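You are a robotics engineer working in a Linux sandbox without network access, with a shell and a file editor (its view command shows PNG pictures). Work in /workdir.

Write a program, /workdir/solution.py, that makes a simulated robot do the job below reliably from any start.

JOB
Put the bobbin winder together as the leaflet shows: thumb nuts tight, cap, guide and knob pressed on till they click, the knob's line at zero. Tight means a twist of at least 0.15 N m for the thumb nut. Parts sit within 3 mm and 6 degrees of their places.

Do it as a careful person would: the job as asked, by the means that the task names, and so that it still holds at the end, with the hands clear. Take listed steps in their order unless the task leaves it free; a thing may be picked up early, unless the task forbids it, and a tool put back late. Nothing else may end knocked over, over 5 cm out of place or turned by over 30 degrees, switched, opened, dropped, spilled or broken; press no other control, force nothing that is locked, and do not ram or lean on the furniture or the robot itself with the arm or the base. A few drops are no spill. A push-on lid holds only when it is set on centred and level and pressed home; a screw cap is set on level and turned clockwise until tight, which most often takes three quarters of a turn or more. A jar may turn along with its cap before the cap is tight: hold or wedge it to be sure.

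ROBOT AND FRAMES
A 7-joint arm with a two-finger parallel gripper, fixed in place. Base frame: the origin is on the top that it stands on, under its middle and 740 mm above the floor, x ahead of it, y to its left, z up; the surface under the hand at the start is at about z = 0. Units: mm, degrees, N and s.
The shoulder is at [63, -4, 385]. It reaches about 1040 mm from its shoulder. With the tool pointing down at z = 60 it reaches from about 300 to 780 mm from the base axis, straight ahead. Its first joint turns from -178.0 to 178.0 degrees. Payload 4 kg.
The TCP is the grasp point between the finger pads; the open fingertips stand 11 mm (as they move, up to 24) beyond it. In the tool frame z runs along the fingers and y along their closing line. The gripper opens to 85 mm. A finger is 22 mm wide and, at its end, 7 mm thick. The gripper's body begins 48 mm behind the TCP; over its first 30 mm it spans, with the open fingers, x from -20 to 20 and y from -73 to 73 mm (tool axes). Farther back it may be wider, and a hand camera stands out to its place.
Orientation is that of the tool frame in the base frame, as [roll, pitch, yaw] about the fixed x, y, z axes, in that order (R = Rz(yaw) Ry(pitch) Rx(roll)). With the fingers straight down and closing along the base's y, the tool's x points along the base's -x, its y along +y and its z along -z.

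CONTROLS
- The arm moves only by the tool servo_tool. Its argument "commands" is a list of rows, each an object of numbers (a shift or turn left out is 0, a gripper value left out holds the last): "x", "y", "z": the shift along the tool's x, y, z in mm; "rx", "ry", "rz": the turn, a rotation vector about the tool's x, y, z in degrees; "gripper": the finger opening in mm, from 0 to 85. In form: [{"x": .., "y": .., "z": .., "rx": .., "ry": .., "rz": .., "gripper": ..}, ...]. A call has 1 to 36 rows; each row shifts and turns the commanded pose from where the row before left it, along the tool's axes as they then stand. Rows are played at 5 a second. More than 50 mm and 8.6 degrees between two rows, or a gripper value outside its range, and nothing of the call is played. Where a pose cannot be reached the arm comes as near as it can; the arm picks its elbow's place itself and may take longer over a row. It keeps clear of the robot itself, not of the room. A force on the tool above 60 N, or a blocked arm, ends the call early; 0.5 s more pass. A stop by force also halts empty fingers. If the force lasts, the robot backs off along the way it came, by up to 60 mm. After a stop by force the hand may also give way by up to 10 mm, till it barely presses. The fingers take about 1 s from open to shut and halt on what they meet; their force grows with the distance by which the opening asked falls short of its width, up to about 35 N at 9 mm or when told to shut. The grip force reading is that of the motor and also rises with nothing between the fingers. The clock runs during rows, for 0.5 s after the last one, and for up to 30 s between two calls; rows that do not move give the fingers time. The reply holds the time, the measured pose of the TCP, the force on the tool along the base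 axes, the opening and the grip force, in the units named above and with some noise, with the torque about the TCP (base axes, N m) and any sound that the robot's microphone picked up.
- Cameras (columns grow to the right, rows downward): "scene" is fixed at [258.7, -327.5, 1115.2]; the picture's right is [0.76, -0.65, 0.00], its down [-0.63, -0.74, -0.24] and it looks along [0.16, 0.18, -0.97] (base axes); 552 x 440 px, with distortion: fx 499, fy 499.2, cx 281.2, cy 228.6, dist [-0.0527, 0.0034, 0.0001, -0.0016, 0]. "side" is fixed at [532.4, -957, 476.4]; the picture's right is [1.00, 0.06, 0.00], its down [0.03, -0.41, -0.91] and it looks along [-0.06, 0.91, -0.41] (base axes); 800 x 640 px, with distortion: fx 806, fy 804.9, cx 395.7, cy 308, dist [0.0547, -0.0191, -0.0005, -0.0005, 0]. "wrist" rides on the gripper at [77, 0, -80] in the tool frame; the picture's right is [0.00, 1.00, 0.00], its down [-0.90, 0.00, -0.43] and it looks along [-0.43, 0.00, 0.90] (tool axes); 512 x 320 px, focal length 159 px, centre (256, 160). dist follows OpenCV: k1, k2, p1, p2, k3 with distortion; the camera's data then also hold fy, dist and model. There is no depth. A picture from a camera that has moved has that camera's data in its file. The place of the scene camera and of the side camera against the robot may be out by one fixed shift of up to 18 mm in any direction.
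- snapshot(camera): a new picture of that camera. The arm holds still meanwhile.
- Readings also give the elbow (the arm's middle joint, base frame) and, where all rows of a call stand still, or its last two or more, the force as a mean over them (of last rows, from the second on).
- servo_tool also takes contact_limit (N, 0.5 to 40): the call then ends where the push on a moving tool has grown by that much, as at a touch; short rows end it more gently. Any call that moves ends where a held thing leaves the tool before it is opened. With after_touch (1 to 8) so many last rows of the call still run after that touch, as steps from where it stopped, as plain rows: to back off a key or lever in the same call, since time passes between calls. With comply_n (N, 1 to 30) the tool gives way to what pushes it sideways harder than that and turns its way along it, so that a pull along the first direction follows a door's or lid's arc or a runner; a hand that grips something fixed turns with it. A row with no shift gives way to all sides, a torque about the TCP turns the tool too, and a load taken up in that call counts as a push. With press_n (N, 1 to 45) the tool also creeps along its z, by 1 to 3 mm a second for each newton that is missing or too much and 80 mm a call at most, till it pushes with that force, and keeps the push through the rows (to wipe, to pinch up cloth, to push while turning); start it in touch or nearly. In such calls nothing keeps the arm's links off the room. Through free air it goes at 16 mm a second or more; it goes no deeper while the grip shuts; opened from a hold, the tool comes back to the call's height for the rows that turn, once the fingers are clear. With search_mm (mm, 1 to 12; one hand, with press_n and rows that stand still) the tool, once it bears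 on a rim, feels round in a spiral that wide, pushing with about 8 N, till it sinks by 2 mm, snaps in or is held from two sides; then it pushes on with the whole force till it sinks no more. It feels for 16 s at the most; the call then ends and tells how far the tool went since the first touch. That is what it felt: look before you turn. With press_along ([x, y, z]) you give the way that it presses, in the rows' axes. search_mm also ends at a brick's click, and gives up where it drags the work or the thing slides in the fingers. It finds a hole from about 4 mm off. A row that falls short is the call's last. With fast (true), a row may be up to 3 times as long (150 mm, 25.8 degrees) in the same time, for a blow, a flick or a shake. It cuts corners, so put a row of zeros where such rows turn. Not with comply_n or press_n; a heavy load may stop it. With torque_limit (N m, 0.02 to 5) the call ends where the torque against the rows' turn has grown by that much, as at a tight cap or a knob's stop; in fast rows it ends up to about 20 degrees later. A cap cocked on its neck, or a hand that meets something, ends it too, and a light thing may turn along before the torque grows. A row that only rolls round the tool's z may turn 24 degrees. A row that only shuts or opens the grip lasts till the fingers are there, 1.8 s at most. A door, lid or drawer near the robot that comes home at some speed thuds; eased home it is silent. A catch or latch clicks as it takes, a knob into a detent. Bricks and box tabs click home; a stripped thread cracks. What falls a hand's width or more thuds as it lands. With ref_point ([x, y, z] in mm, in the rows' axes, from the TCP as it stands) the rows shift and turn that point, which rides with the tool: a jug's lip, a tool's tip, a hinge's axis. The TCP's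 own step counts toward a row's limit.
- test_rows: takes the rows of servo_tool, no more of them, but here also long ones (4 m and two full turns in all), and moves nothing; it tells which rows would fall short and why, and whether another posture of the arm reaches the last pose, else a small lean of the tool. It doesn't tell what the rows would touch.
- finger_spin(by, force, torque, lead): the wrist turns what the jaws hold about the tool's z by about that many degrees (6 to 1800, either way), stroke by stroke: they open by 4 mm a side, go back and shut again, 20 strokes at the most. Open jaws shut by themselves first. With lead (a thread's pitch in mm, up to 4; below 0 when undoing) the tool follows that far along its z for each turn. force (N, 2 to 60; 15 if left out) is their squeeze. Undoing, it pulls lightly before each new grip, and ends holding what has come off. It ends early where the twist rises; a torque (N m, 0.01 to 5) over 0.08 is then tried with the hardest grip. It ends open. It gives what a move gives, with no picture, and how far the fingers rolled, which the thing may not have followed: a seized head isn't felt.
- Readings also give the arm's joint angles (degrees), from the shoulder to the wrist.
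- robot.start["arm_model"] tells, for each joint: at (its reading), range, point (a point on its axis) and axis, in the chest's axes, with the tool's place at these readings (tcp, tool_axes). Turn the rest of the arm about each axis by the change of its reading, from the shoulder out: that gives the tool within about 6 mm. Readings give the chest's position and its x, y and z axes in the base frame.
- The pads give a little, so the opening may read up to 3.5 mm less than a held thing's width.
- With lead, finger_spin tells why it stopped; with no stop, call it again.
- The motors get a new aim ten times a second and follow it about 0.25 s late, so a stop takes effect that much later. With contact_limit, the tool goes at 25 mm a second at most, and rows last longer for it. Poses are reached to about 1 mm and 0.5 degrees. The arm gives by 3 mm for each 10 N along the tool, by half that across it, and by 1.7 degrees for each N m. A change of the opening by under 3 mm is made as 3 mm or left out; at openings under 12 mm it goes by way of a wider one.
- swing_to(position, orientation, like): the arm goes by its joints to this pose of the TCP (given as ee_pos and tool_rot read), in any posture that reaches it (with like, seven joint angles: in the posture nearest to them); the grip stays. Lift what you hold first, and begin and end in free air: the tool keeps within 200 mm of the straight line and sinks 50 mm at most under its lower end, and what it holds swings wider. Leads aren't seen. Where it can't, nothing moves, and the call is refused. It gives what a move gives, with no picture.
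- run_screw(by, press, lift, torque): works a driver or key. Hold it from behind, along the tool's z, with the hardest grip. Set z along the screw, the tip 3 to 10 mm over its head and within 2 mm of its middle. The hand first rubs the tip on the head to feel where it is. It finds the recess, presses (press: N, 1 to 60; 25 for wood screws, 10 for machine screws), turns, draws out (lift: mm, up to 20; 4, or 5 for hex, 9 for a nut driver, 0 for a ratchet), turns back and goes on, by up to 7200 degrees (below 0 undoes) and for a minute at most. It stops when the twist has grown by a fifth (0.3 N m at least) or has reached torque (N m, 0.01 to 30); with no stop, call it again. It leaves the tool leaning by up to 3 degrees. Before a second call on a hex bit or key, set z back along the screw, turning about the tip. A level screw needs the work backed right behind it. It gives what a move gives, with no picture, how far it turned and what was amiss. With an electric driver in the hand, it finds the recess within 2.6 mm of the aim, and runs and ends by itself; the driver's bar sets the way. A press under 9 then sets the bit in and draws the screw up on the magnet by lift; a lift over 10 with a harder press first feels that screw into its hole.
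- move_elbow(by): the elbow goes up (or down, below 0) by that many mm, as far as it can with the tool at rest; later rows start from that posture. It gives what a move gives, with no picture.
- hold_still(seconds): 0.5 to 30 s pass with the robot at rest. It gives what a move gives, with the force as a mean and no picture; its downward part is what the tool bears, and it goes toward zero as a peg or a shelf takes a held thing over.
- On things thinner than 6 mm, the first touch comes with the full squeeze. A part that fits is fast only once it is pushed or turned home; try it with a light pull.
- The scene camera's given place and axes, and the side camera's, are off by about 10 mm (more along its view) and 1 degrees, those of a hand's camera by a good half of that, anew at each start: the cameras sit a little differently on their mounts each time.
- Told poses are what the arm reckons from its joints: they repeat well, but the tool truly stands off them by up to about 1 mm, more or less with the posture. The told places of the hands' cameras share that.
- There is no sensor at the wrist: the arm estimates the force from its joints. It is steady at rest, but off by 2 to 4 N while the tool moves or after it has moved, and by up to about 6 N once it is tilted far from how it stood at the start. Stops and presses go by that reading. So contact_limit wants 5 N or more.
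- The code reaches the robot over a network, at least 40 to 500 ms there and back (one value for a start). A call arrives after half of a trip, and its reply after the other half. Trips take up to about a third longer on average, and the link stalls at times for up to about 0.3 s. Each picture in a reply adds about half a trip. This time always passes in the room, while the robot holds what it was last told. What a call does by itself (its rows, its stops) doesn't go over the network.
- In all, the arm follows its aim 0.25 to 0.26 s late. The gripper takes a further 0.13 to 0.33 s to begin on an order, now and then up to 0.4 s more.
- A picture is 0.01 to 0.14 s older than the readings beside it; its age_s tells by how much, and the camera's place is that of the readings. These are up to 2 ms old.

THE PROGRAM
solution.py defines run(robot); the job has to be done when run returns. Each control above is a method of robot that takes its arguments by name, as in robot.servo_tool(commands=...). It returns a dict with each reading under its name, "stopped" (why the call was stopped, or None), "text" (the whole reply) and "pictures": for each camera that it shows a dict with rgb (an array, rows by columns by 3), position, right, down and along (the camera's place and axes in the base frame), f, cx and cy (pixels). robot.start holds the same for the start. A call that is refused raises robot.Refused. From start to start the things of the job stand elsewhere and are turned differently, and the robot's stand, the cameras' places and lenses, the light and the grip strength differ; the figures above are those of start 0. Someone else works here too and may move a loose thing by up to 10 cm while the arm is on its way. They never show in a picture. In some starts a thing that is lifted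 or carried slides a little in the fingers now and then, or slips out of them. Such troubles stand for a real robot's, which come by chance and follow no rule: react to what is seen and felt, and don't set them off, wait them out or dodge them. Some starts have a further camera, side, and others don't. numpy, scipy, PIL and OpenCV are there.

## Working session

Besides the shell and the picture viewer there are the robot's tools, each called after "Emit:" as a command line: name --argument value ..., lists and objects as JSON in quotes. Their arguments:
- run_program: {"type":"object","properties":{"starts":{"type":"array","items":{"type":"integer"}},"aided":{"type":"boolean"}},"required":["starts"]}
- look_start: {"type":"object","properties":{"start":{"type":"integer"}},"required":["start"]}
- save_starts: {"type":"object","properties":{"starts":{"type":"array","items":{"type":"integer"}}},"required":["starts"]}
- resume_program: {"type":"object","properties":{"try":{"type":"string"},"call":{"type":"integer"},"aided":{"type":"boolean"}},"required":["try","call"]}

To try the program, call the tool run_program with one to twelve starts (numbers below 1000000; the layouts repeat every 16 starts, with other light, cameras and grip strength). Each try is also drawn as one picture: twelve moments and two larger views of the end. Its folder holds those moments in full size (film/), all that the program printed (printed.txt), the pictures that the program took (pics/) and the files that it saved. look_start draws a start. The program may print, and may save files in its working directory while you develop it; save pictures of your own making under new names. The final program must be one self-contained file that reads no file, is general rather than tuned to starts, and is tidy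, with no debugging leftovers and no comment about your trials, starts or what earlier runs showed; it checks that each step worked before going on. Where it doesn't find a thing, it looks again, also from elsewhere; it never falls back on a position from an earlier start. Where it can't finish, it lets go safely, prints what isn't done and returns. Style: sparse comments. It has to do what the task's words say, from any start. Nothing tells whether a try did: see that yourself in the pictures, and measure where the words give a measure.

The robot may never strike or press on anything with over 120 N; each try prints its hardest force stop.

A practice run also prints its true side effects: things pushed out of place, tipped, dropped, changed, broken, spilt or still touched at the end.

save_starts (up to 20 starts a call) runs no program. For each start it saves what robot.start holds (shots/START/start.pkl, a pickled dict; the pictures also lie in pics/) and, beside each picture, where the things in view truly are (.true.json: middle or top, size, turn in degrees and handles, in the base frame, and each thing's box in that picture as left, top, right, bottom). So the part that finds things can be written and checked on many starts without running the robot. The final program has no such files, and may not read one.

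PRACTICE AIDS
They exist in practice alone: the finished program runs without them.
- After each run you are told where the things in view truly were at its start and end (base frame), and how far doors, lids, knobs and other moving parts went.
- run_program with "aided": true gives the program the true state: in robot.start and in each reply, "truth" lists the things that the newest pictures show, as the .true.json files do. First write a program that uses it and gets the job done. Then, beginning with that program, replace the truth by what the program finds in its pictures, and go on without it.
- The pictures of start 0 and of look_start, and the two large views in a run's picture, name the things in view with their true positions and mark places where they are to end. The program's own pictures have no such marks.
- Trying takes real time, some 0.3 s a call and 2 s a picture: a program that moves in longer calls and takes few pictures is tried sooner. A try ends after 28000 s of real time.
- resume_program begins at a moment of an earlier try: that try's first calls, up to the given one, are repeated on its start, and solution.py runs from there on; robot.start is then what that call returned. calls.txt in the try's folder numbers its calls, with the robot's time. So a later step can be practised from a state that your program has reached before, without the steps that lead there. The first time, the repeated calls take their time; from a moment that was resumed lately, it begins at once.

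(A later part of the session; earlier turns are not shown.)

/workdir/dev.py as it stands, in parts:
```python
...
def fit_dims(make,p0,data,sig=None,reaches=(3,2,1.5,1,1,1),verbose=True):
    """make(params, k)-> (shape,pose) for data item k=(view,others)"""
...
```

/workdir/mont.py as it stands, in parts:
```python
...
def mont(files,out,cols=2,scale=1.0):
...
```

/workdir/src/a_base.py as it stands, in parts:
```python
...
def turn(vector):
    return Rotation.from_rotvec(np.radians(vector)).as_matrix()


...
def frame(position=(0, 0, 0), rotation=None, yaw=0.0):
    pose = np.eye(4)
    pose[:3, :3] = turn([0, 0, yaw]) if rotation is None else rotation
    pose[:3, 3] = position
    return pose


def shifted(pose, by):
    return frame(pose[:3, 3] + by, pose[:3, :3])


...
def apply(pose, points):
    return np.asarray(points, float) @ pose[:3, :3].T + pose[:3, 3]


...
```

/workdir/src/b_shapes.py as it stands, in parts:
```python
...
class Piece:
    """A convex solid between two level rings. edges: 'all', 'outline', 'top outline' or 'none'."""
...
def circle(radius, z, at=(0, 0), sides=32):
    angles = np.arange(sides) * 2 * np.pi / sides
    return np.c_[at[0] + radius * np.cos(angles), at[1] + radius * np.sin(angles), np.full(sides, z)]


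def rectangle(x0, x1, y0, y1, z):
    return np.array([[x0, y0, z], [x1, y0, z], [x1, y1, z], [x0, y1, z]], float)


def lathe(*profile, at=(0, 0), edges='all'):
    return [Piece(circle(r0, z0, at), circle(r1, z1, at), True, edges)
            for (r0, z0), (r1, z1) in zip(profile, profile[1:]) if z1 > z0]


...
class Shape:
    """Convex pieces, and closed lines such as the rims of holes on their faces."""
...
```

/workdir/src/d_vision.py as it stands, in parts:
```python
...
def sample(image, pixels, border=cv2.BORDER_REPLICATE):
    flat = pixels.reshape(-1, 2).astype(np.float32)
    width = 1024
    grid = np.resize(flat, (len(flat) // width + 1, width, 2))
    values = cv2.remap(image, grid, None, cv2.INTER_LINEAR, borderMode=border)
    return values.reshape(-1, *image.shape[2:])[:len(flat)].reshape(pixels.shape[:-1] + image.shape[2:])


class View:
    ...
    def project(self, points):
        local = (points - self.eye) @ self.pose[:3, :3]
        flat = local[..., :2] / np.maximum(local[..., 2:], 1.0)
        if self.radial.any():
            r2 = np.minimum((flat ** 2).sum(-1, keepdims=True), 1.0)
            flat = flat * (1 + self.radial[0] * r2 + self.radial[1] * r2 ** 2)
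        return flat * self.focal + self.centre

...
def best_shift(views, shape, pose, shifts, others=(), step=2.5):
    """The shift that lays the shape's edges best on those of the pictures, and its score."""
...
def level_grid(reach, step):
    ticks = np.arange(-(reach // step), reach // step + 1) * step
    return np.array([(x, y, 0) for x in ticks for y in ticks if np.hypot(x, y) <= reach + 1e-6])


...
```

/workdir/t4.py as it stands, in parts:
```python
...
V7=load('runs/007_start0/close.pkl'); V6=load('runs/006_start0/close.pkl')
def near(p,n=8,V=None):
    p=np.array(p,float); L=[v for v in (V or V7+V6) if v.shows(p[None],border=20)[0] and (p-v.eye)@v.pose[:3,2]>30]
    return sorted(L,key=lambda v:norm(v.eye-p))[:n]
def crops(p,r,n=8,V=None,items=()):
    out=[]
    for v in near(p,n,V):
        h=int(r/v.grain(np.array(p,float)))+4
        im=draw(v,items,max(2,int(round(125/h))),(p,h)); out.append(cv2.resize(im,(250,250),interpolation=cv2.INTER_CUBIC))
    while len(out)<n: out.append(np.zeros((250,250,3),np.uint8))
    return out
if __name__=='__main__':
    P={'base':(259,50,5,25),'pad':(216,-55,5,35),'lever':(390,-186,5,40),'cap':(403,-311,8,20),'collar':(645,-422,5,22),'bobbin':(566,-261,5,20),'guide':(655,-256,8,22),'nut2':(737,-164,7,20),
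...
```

View /workdir/v/a.png

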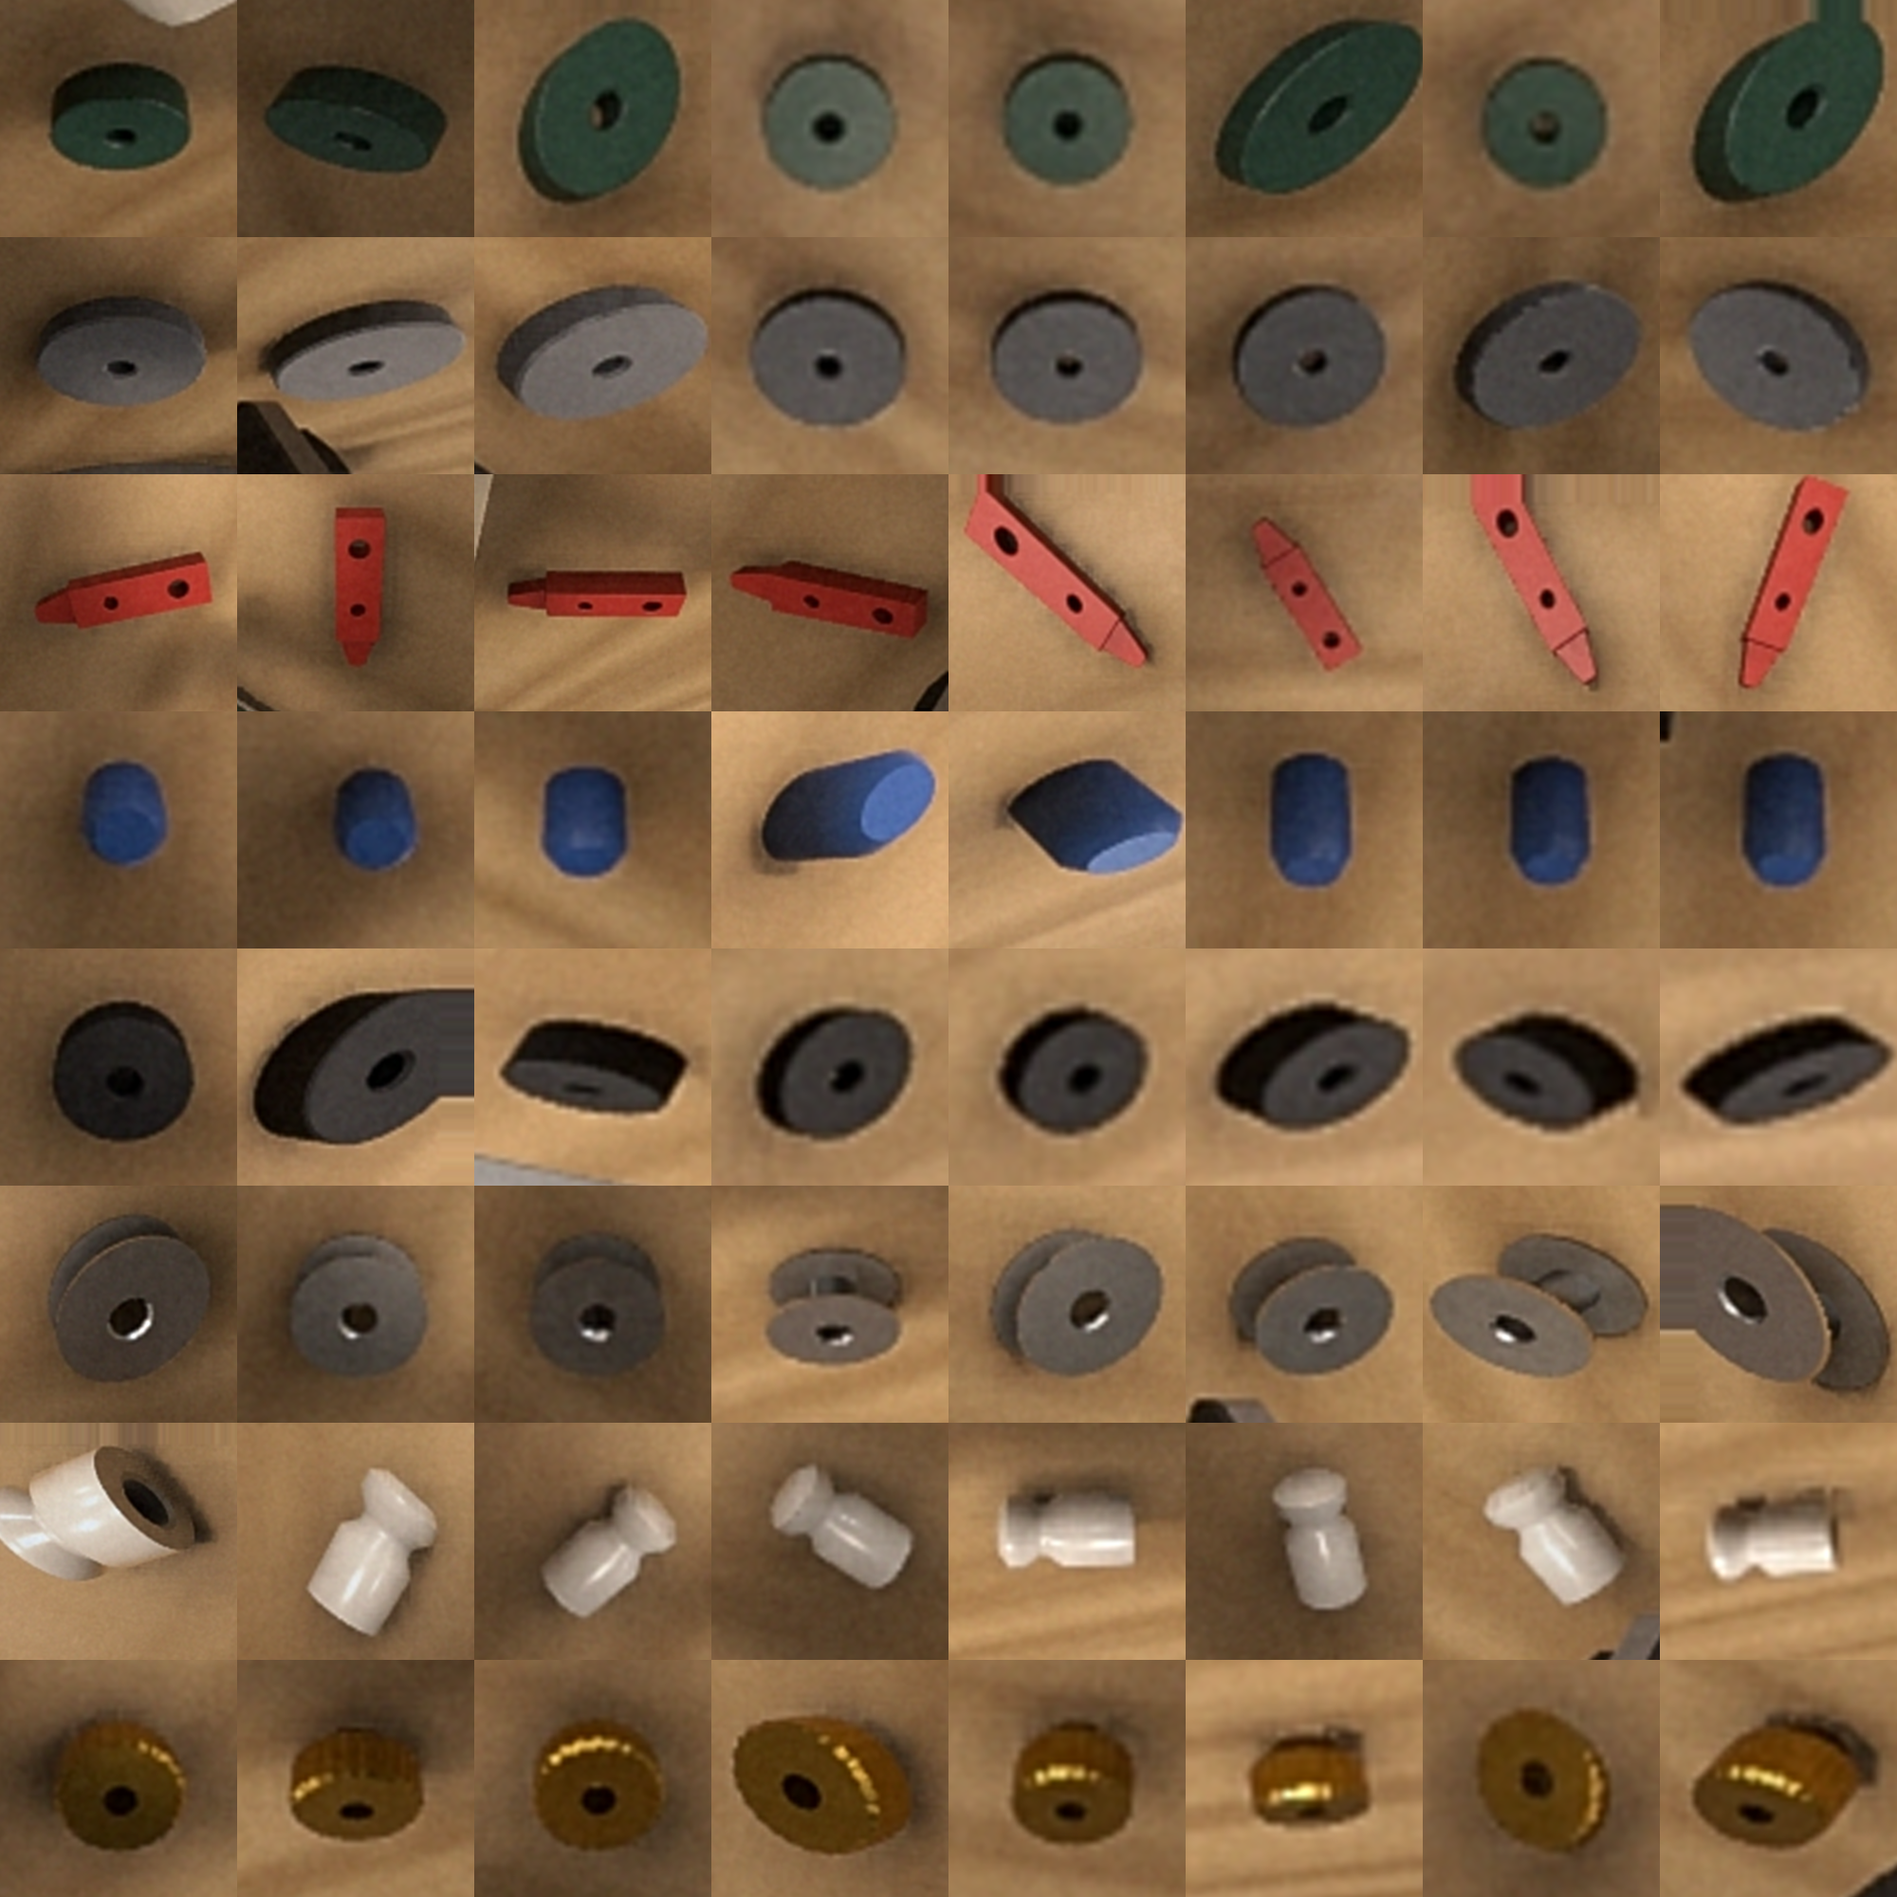

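View /workdir/v/b.png

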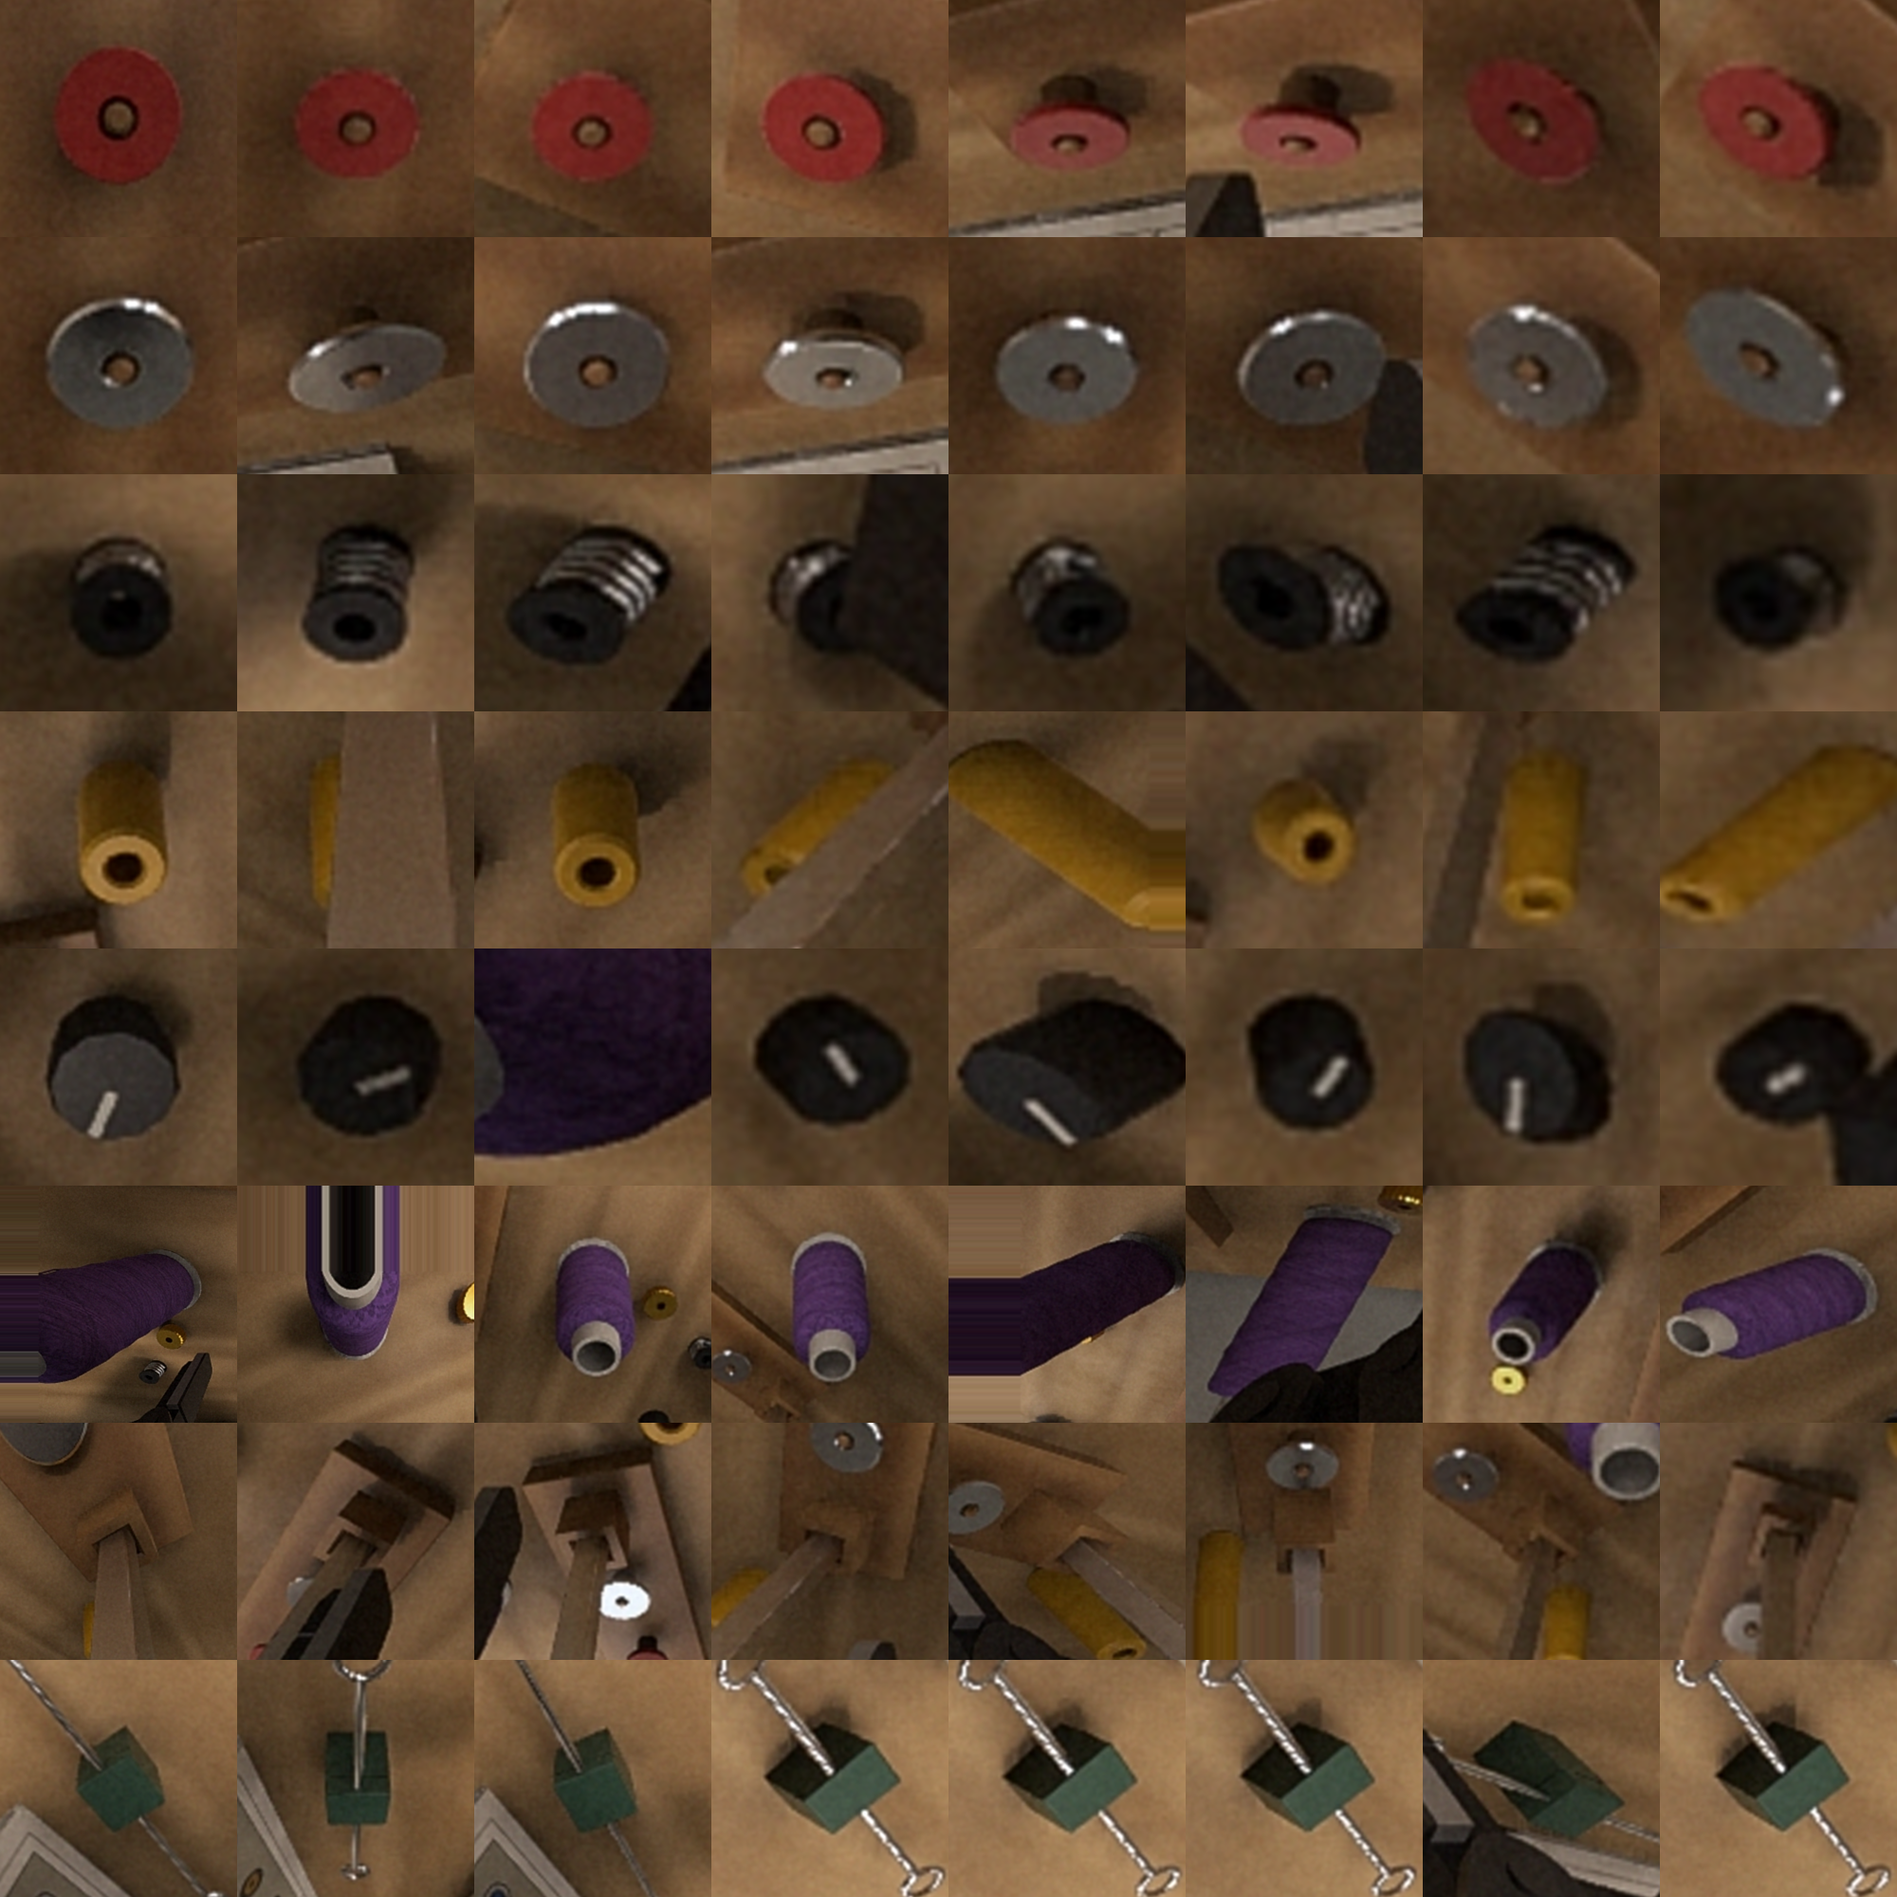

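```bash
cd /workdir && cat > t5.py <<'E'
from t4 import *
import sys
def G(p): return type('P',(),p)
def ring(p,k):
    g=G(p); return Shape(lathe((g.r,0),(g.r,g.h)),[circle(g.b,g.h)]),frame([g.X,g.Y,0])
def lever(p,k):
    g=G(p); n=np.array([[g.x1,-g.w1,0],[g.x2,-g.w2,0],[g.x2,g.w2,0],[g.x1,g.w1,0]])
    return Shape(box(-8,g.x1,-g.w,g.w,0,g.h)+[Piece(n+[0,0,g.n0],n+[0,0,g.n1],False,'all')],[circle(g.b,g.h,(g.hx,0)),circle(g.b2,g.h,(g.hx2,0))]),frame([g.X,g.Y,0],yaw=g.yaw)
def cap(p,k):
    g=G(p); return Shape(lathe((g.r,0),(g.r,g.h1),(g.r2,g.h),edges='outline'),[circle(g.r2,g.h)]),frame([g.X,g.Y,0])
def bobbin(p,k):
    g=G(p); return Shape(lathe((g.r,0),(g.r,g.t),(5,g.t),(5,g.h-g.t),(g.r,g.h-g.t),(g.r,g.h),edges='outline'),[circle(g.b,g.h)]),frame([g.X,g.Y,0])
def guide(p,k):
    g=G(p); return Shape(lathe((g.r,0),(g.r,g.h1),(g.r2,g.h2),(g.r2,g.h2+g.d),(g.r,g.h3),(g.r,g.h4),(g.r3,g.h),edges='outline'),[circle(g.b,0)]),frame([g.X,g.Y,g.Z],turn([0,0,g.yaw])@turn([0,90,0]))
def nut(p,k):
    g=G(p); return Shape(lathe((g.r0,0),(g.r0,g.h0),(g.r,g.h0),(g.r,g.h1),(g.r1,g.h),edges='outline'),[circle(g.b,g.h)]),frame([g.X,g.Y,0])
def wash(p,k):
    g=G(p); return Shape(lathe((g.r,g.h-3),(g.r,g.h),edges='outline'),[circle(g.b,g.h)]),frame([g.X,g.Y,0])
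def spring(p,k):
    g=G(p); return Shape(lathe((g.r,0),(g.r,2),(g.r1,2),(g.r1,g.h-2),edges='outline')+lathe((g.r,g.h-2),(g.r,g.h),edges='outline'),[circle(g.b,g.h)]),frame([g.X,g.Y,0])
def holder(p,k):
    g=G(p); return Shape(lathe((g.r,0),(g.r1,g.h1),(g.r2,g.h),edges='outline'),[circle(g.b,g.h)]),frame([g.X,g.Y,0])
def knob(p,k):
    g=G(p); return Shape(lathe((g.r,0),(g.r1,g.h),edges='outline'),[rectangle(g.x0,g.x1,-g.w,g.w,g.h+g.e)]),frame([g.X,g.Y,0],yaw=g.yaw)
def cone(p,k):
    g=G(p); return Shape(lathe((g.r0,0),(g.r0,g.h0),(g.r1,g.h0),(g.r2,g.h2),(g.r3,g.h3),(g.r4,g.h3),(g.r5,g.h),edges='outline'),[circle(g.b,g.h)]),frame([g.X,g.Y,0])
def bar(p,k):
    g=G(p); return Shape(box(-g.a,g.a,-g.b,g.b,0,g.h)),frame([g.X,g.Y,0],yaw=g.yaw)
def rack(p,k):
    g=G(p); return Shape(box(g.x0,g.x1,-g.w,g.w,0,g.h)+box(-g.s,g.s,-g.s,g.s,g.h,g.sh),[rectangle(-g.b,g.b,-g.b,g.b,g.sh)]),frame([g.X,g.Y,0],yaw=g.yaw)
def mast(p,k):
    g=G(p); return Shape(box(-g.s,g.s,-g.s,g.s,50,g.h)),frame([g.X,g.Y,0],turn([g.a,g.b,0])@turn([0,0,g.yaw]))
J={'base':(ring,dict(X=259,Y=50,r=16.5,h=10,b=3.6),25),'pad':(ring,dict(X=216,Y=-55,r=27,h=9,b=5),35),'collar':(ring,dict(X=645,Y=-422,r=14.5,h=10,b=3.6),22),
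 'lever':(lever,dict(X=383.5,Y=-208.6,yaw=74,x1=40,x2=55,w=8,w1=7,w2=3,h=10,n0=0,n1=8,b=3.6,hx=3,b2=2.6,hx2=27),40),
 'cap':(cap,dict(X=403,Y=-311,r=8,h1=15,r2=6,h=19),20),'bobbin':(bobbin,dict(X=566,Y=-261,r=12.5,t=1,h=11,b=3.6),20),
 'guide':(guide,dict(X=0,Y=0,Z=8,yaw=0,r=8,h1=15,r2=5.5,h2=18.5,d=1,h3=22,h4=24,r3=5,h=26,b=3.3),22),
 'nut':(nut,dict(X=737,Y=-164,r0=7,h0=4,r=12.5,h1=13,r1=11.5,h=14,b=3.3),20),
 'washer':(wash,dict(X=388,Y=210,r=12.5,h=27,b=4),22),'disc':(wash,dict(X=348,Y=254,r=15,h=27,b=3.6),22),
 'spring':(spring,dict(X=93,Y=229,r=10,r1=9.5,h=16,b=3.6),20),'holder':(holder,dict(X=227,Y=459,r=13.5,r1=11,h1=38,r2=9,h=42,b=4.6),30),
 'knob':(knob,dict(X=35,Y=300,yaw=0,r=14,r1=13,h=20,x0=2,x1=12,w=1,e=.2),24),
 'cone':(cone,dict(X=195,Y=274,r0=25,h0=4,r1=23,r2=17.5,h2=80,r3=13,h3=88,r4=10.5,r5=10,h=100,b=8),65),
 'bar':(bar,dict(X=643,Y=-13,yaw=-55,a=11,b=11,h=27),40),
 'rack':(rack,dict(X=234,Y=380,yaw=-48,x0=-25,x1=255,w=27,h=12,s=12,sh=45,b=7),60),
 'mast':(mast,dict(X=234,Y=380,yaw=-48,a=0,b=0,s=6,h=164),60)}
ims=[]
for n in sys.argv[1:]:
    f,p,R=J[n]; sh,pose=f(p,0); c=apply(pose,sh.middle)
    if n=='guide': c=np.array([655,-256,8.])
    if n=='rack': c=np.array([234,380,30.])
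    vs=near(c,14 if n!='rack' else 30,V7 if n=='nut' else None)
    if n in('guide','knob','lever'):
        best=(0,)
        for yaw in (range(0,360,10) if n!='lever' else (74,254)):
            sh,pose=f(dict(p,yaw=yaw),0); pose=shifted(pose,(c-apply(pose,sh.middle))*[1,1,0]); ps,sc=best_shift(vs[:8],sh,pose,level_grid(5,1))
            if sc>best[0]: best=(sc,yaw,ps)
        p.update(yaw=best[1],X=best[2][0,3],Y=best[2][1,3])
    else:
        ps,sc=best_shift(vs[:8],sh,pose,level_grid(6,.7)); p.update(X=ps[0,3],Y=ps[1,3])
    print(n,end=': '); p=fit_dims(f,p,[(v,()) for v in vs],reaches=(2.5,2,1.5,1,1,1))
    ims+=crops(c,R,6,V7 if n=='nut' else None,[f(p,0)])
mont(ims,'v/a.png',12,.66)
E
python t5.py base pad collar lever cap bobbin guide nut washer disc spring holder knob cone bar rack mast
```

```text
base: X=257.68(0.03) Y=50.01(0.02) r=16.33(0.02) h=8.85(0.03) b=3.08(0.04) | q 0.87 med 0.23
pad: X=214.61(0.04) Y=-55.44(0.03) r=26.68(0.02) h=7.80(0.03) b=3.75(0.06) | q 0.81 med 0.31
collar: X=644.69(0.02) Y=-422.12(0.03) r=14.12(0.02) h=9.29(0.03) b=3.04(0.04) | q 0.77 med 0.33
lever: X=383.14(0.02) Y=-208.03(0.03) yaw=74.45(0.05) x1=39.98(0.05) x2=54.31(0.06) w=7.84(0.02) w1=7.29(0.07) w2=2.82(0.07) h=9.69(0.03) n0=2.37(0.10) n1=7.72(0.06) b=3.27(0.03) hx=2.80(0.05) b2=2.28(0.04) hx2=26.76(0.06) | q 0.89 med 0.24
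cap: X=405.30(0.01) Y=-313.92(0.01) r=7.79(0.01) h1=12.41(0.04) r2=5.61(0.02) h=15.94(0.02) | q 0.86 med 0.21
bobbin: X=565.45(0.01) Y=-261.08(0.02) r=12.75(0.01) t=0.77(0.02) h=10.75(0.02) b=2.97(0.02) | q 0.83 med 0.25
guide: X=646.70(0.02) Y=-245.79(0.03) Z=7.57(0.02) yaw=292.18(0.08) r=7.32(0.01) h1=14.74(0.05) r2=4.92(0.04) h2=18.28(0.05) d=0.11(0.06) h3=21.85(0.06) h4=25.28(0.04) r3=4.91(0.14) h=27.15(0.05) b=2.64(0.04) | q 0.61 med 0.29
nut: X=736.52(0.05) Y=-163.63(0.05) r0=7.36(0.11) h0=4.28(0.07) r=12.15(0.03) h1=11.92(0.07) r1=11.64(0.12) h=13.11(0.08) b=2.83(0.08) | q 0.80 med 0.24
washer: X=388.44(0.02) Y=209.87(0.02) r=12.04(0.02) h=26.75(0.03) b=3.98(0.03) | q 0.75 med 0.30
disc: X=348.00(0.03) Y=254.22(0.03) r=14.36(0.02) h=26.89(0.03) b=3.85(0.04) | q 0.78 med 0.28
spring: X=92.87(0.03) Y=229.12(0.03) r=9.96(0.03) r1=8.99(0.05) h=15.61(0.04) b=3.77(0.06) | q 0.78 med 0.27
holder: X=227.10(0.03) Y=459.40(0.03) r=13.22(0.04) r1=10.92(0.03) h1=40.36(0.06) r2=10.51(0.11) h=40.95(0.07) b=4.22(0.05) | q 0.67 med 0.28
knob: X=35.38(0.04) Y=297.83(0.03) yaw=311.71(0.49) r=14.24(0.04) r1=14.22(0.05) h=16.33(0.07) x0=1.13(0.20) x1=11.74(0.18) w=1.60(0.06) e=3.25(0.10) | q 0.78 med 0.26
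cone: X=194.80(0.02) Y=273.79(0.01) r0=25.98(0.02) h0=7.38(0.05) r1=23.82(0.02) r2=19.04(0.02) h2=80.51(0.03) r3=13.98(0.10) h3=87.72(0.04) r4=10.71(0.03) r5=7.93(0.08) h=100.34(0.07) b=7.90(0.03) | q 0.60 med 0.39
bar: X=642.47(0.02) Y=-12.62(0.02) yaw=-54.71(0.08) a=10.77(0.02) b=10.87(0.01) h=26.19(0.03) | q 0.89 med 0.21
rack: X=238.84(0.02) Y=382.84(0.03) yaw=-48.06(0.01) x0=-25.76(0.05) x1=253.16(0.05) w=27.14(0.01) h=12.64(0.03) s=11.18(0.02) sh=45.65(0.04) b=7.09(0.04) | q 0.46 med 0.43
mast: X=235.81(0.07) Y=372.02(0.11) yaw=-46.26(0.17) a=-1.49(0.07) b=-0.56(0.04) s=5.47(0.02) h=164.41(0.07) | q 0.43 med 0.40
```

View /workdir/v/a.png

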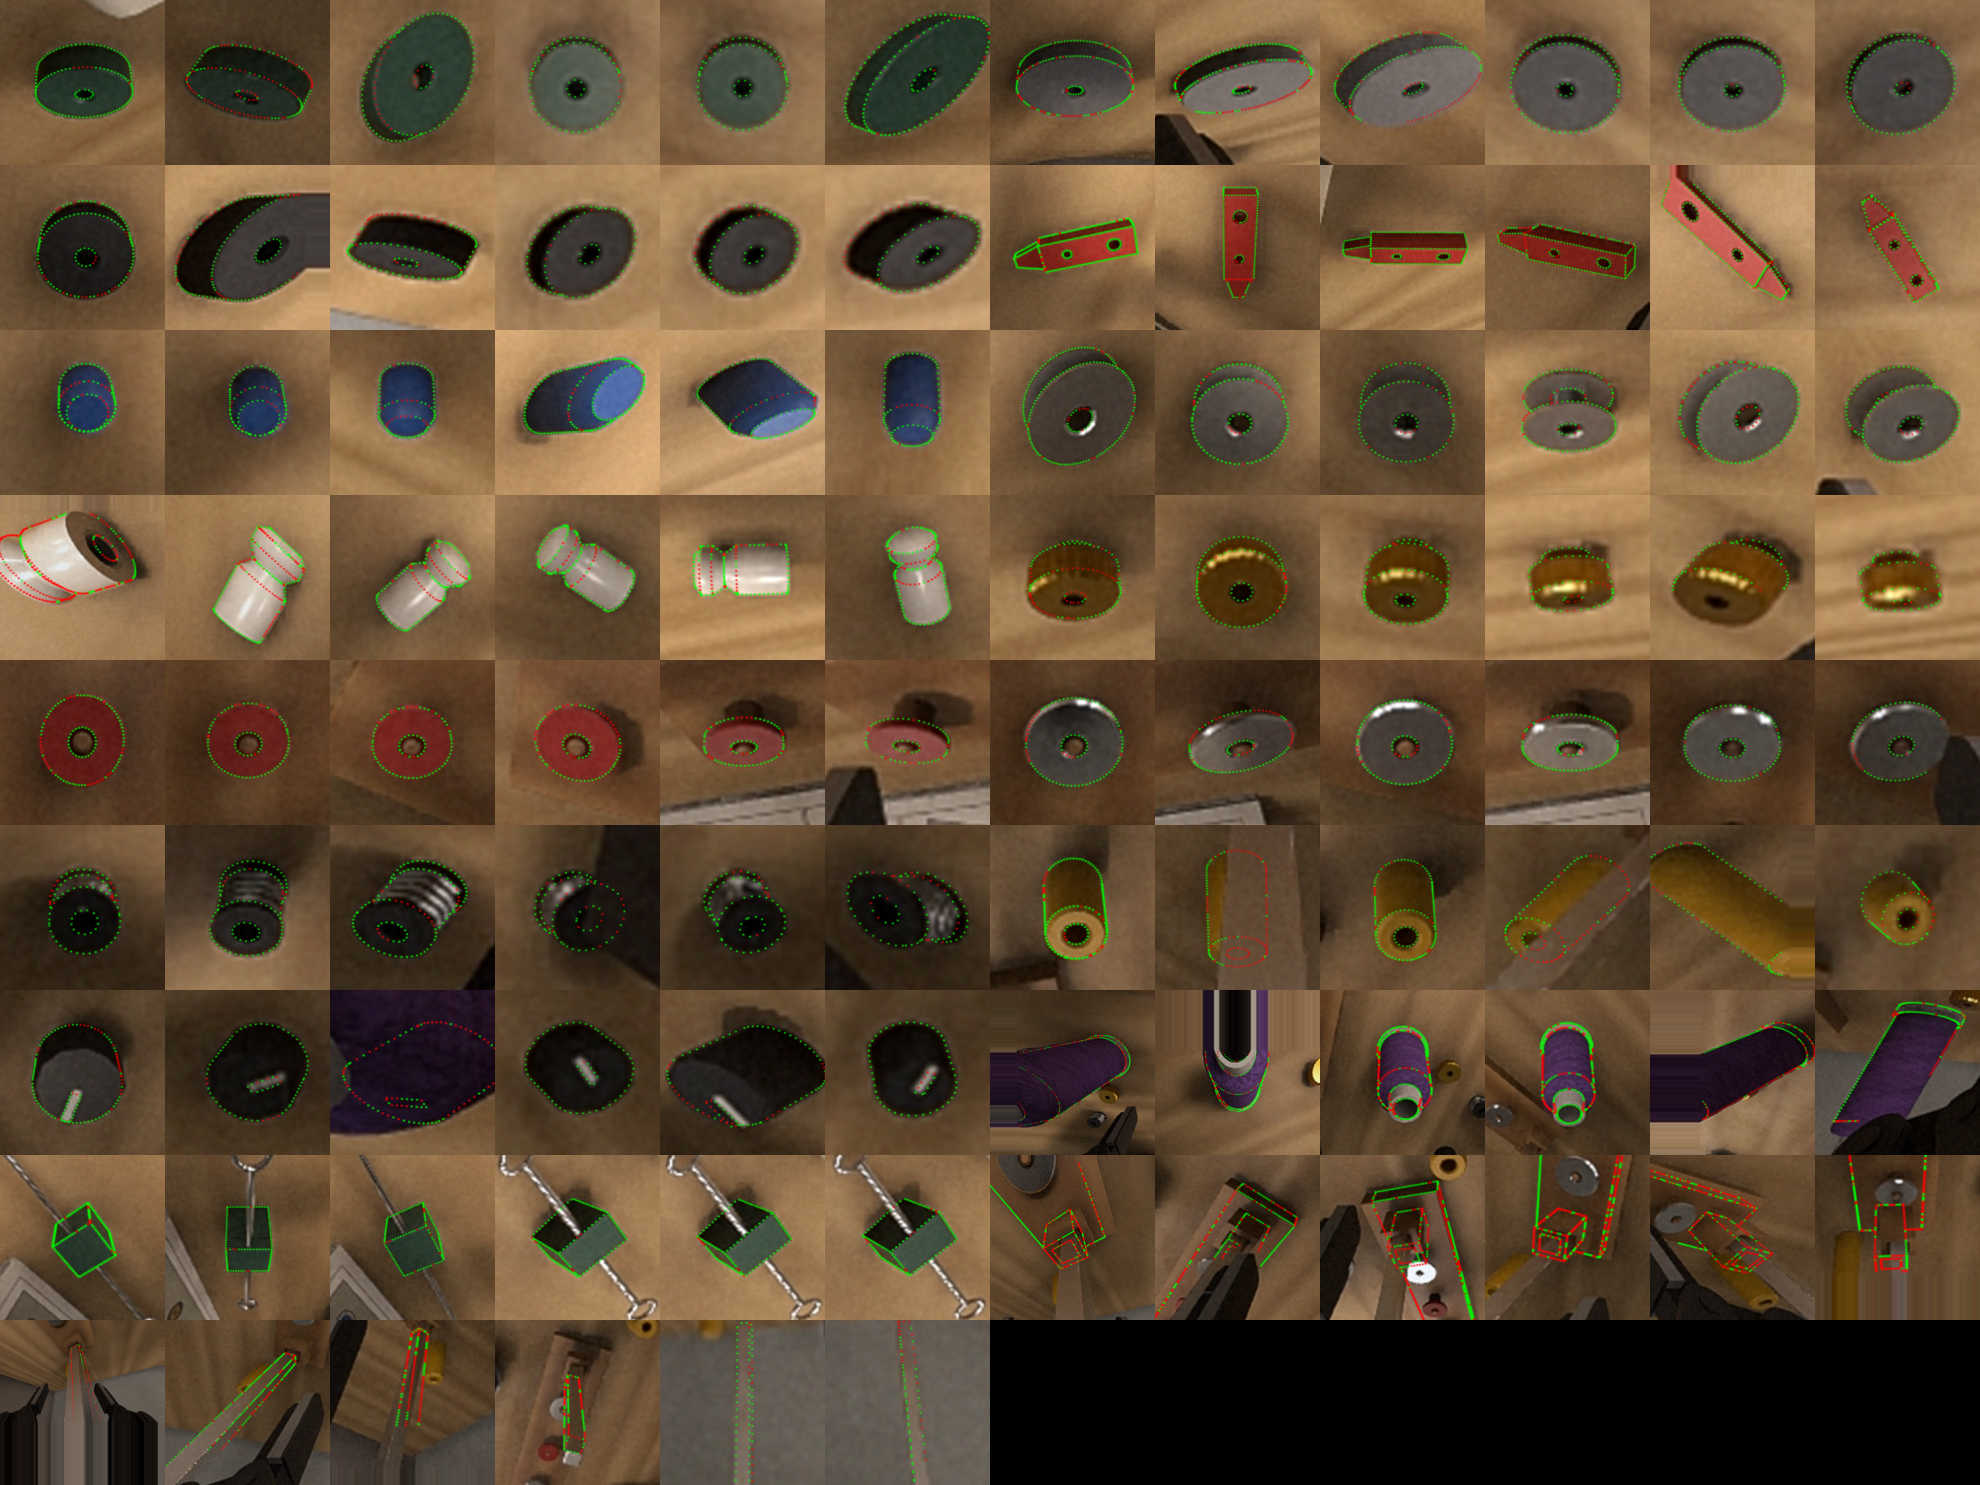

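```bash
cd /workdir && cat > t6.py <<'E'
from t4 import *
def rect(v,pose,z,box,k=3):
    xs=np.arange(box[0],box[1],1/k);ys=np.arange(box[3],box[2],-1/k); X,Y=np.meshgrid(xs,ys)
    P=apply(pose,np.stack([X,Y,X*0+z],-1)); im=np.clip(sample(v.rgb,v.project(P),cv2.BORDER_CONSTANT)*1.6,0,255)[...,::-1].astype(np.uint8).copy()
    for a in range(-300,301,10):
        u=int(round((a-box[0])*k))
        if 0<=u<im.shape[1]: cv2.line(im,(u,0),(u,8),(0,0,255),1); cv2.putText(im,str(a),(u-10,20),0,.3,(255,255,255))
        u=int(round((box[3]-a)*k))
        if 0<=u<im.shape[0]: cv2.line(im,(0,u),(8,u),(0,0,255),1); cv2.putText(im,str(a),(10,u+4),0,.3,(255,255,255))
    return im
if __name__=='__main__':
    R=frame([234.4,380.4,0],yaw=-47.9)
    ims=[rect(V7[i],R,12,(-45,285,-45,45)) for i in (24,26,30,31)]
    ims+=[np.hstack([rect(V7[i],R,z,(-41,41,-45,45)) for i in (28,29,30,31)]) for z in (40,50)]
    B=frame([642.5,-12.6,0],yaw=-54.7)
    ims+=[rect(v,B,23,(-90,90,-25,25),5) for v in (V7[33],V6[46])]
    mont(ims,'v/a.png',2,1)
E
python t6.py; cat runs/007_start0/pics/$(ls runs/007_start0/pics | grep wrist.json | sed -n 5p)
```

```text
{"position": [538.1, -429.0, 111.5], "right": [-0.6406, -0.7679, 0.0008], "down": [-0.6932, 0.5788, 0.4296], "along": [-0.3303, 0.2746, -0.9031], "f": 159.1, "cx": 256.0, "cy": 160.0, "age_s": 0.026}Traceback (most recent call last):
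  File "/workdir/t6.py", line 13, in <module>
    ims=[rect(V7[i],R,12,(-45,285,-45,45)) for i in (24,26,30,31)]
              ~~^^^
IndexError: list index out of range
```

View /workdir/v/a.png

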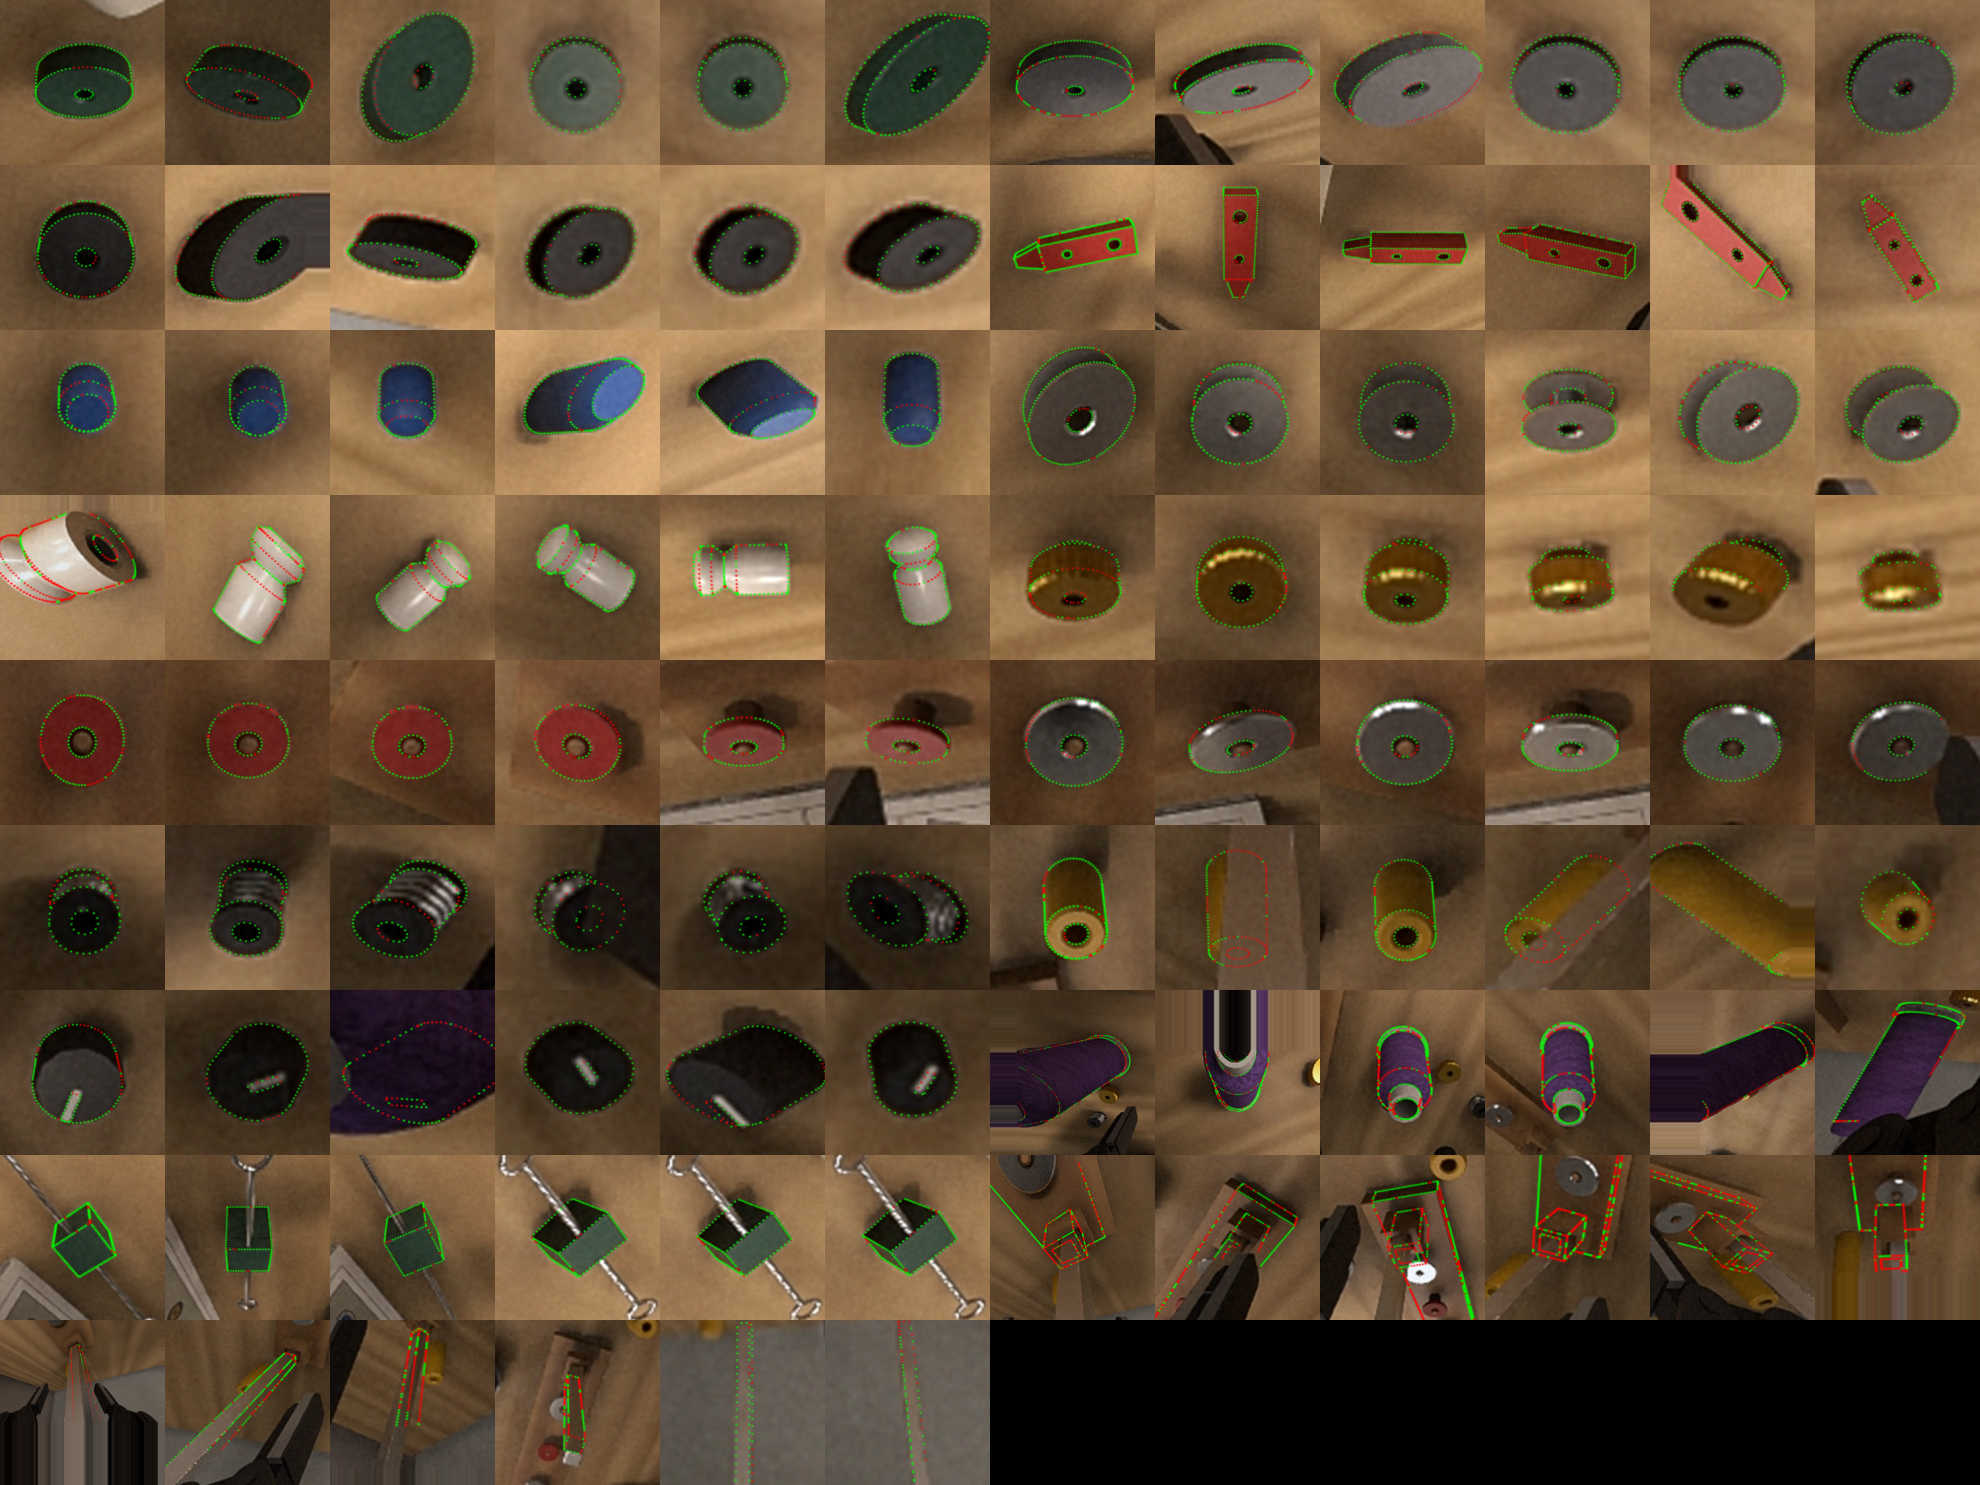

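```bash
cd /workdir && sed -i 's/(24,26,30,31)/(20,22,26,27)/; s/(28,29,30,31)/(24,25,26,27)/; s/V7\[33\]/V7[29]/' t6.py && python t6.py
```

```text
(no output)
```

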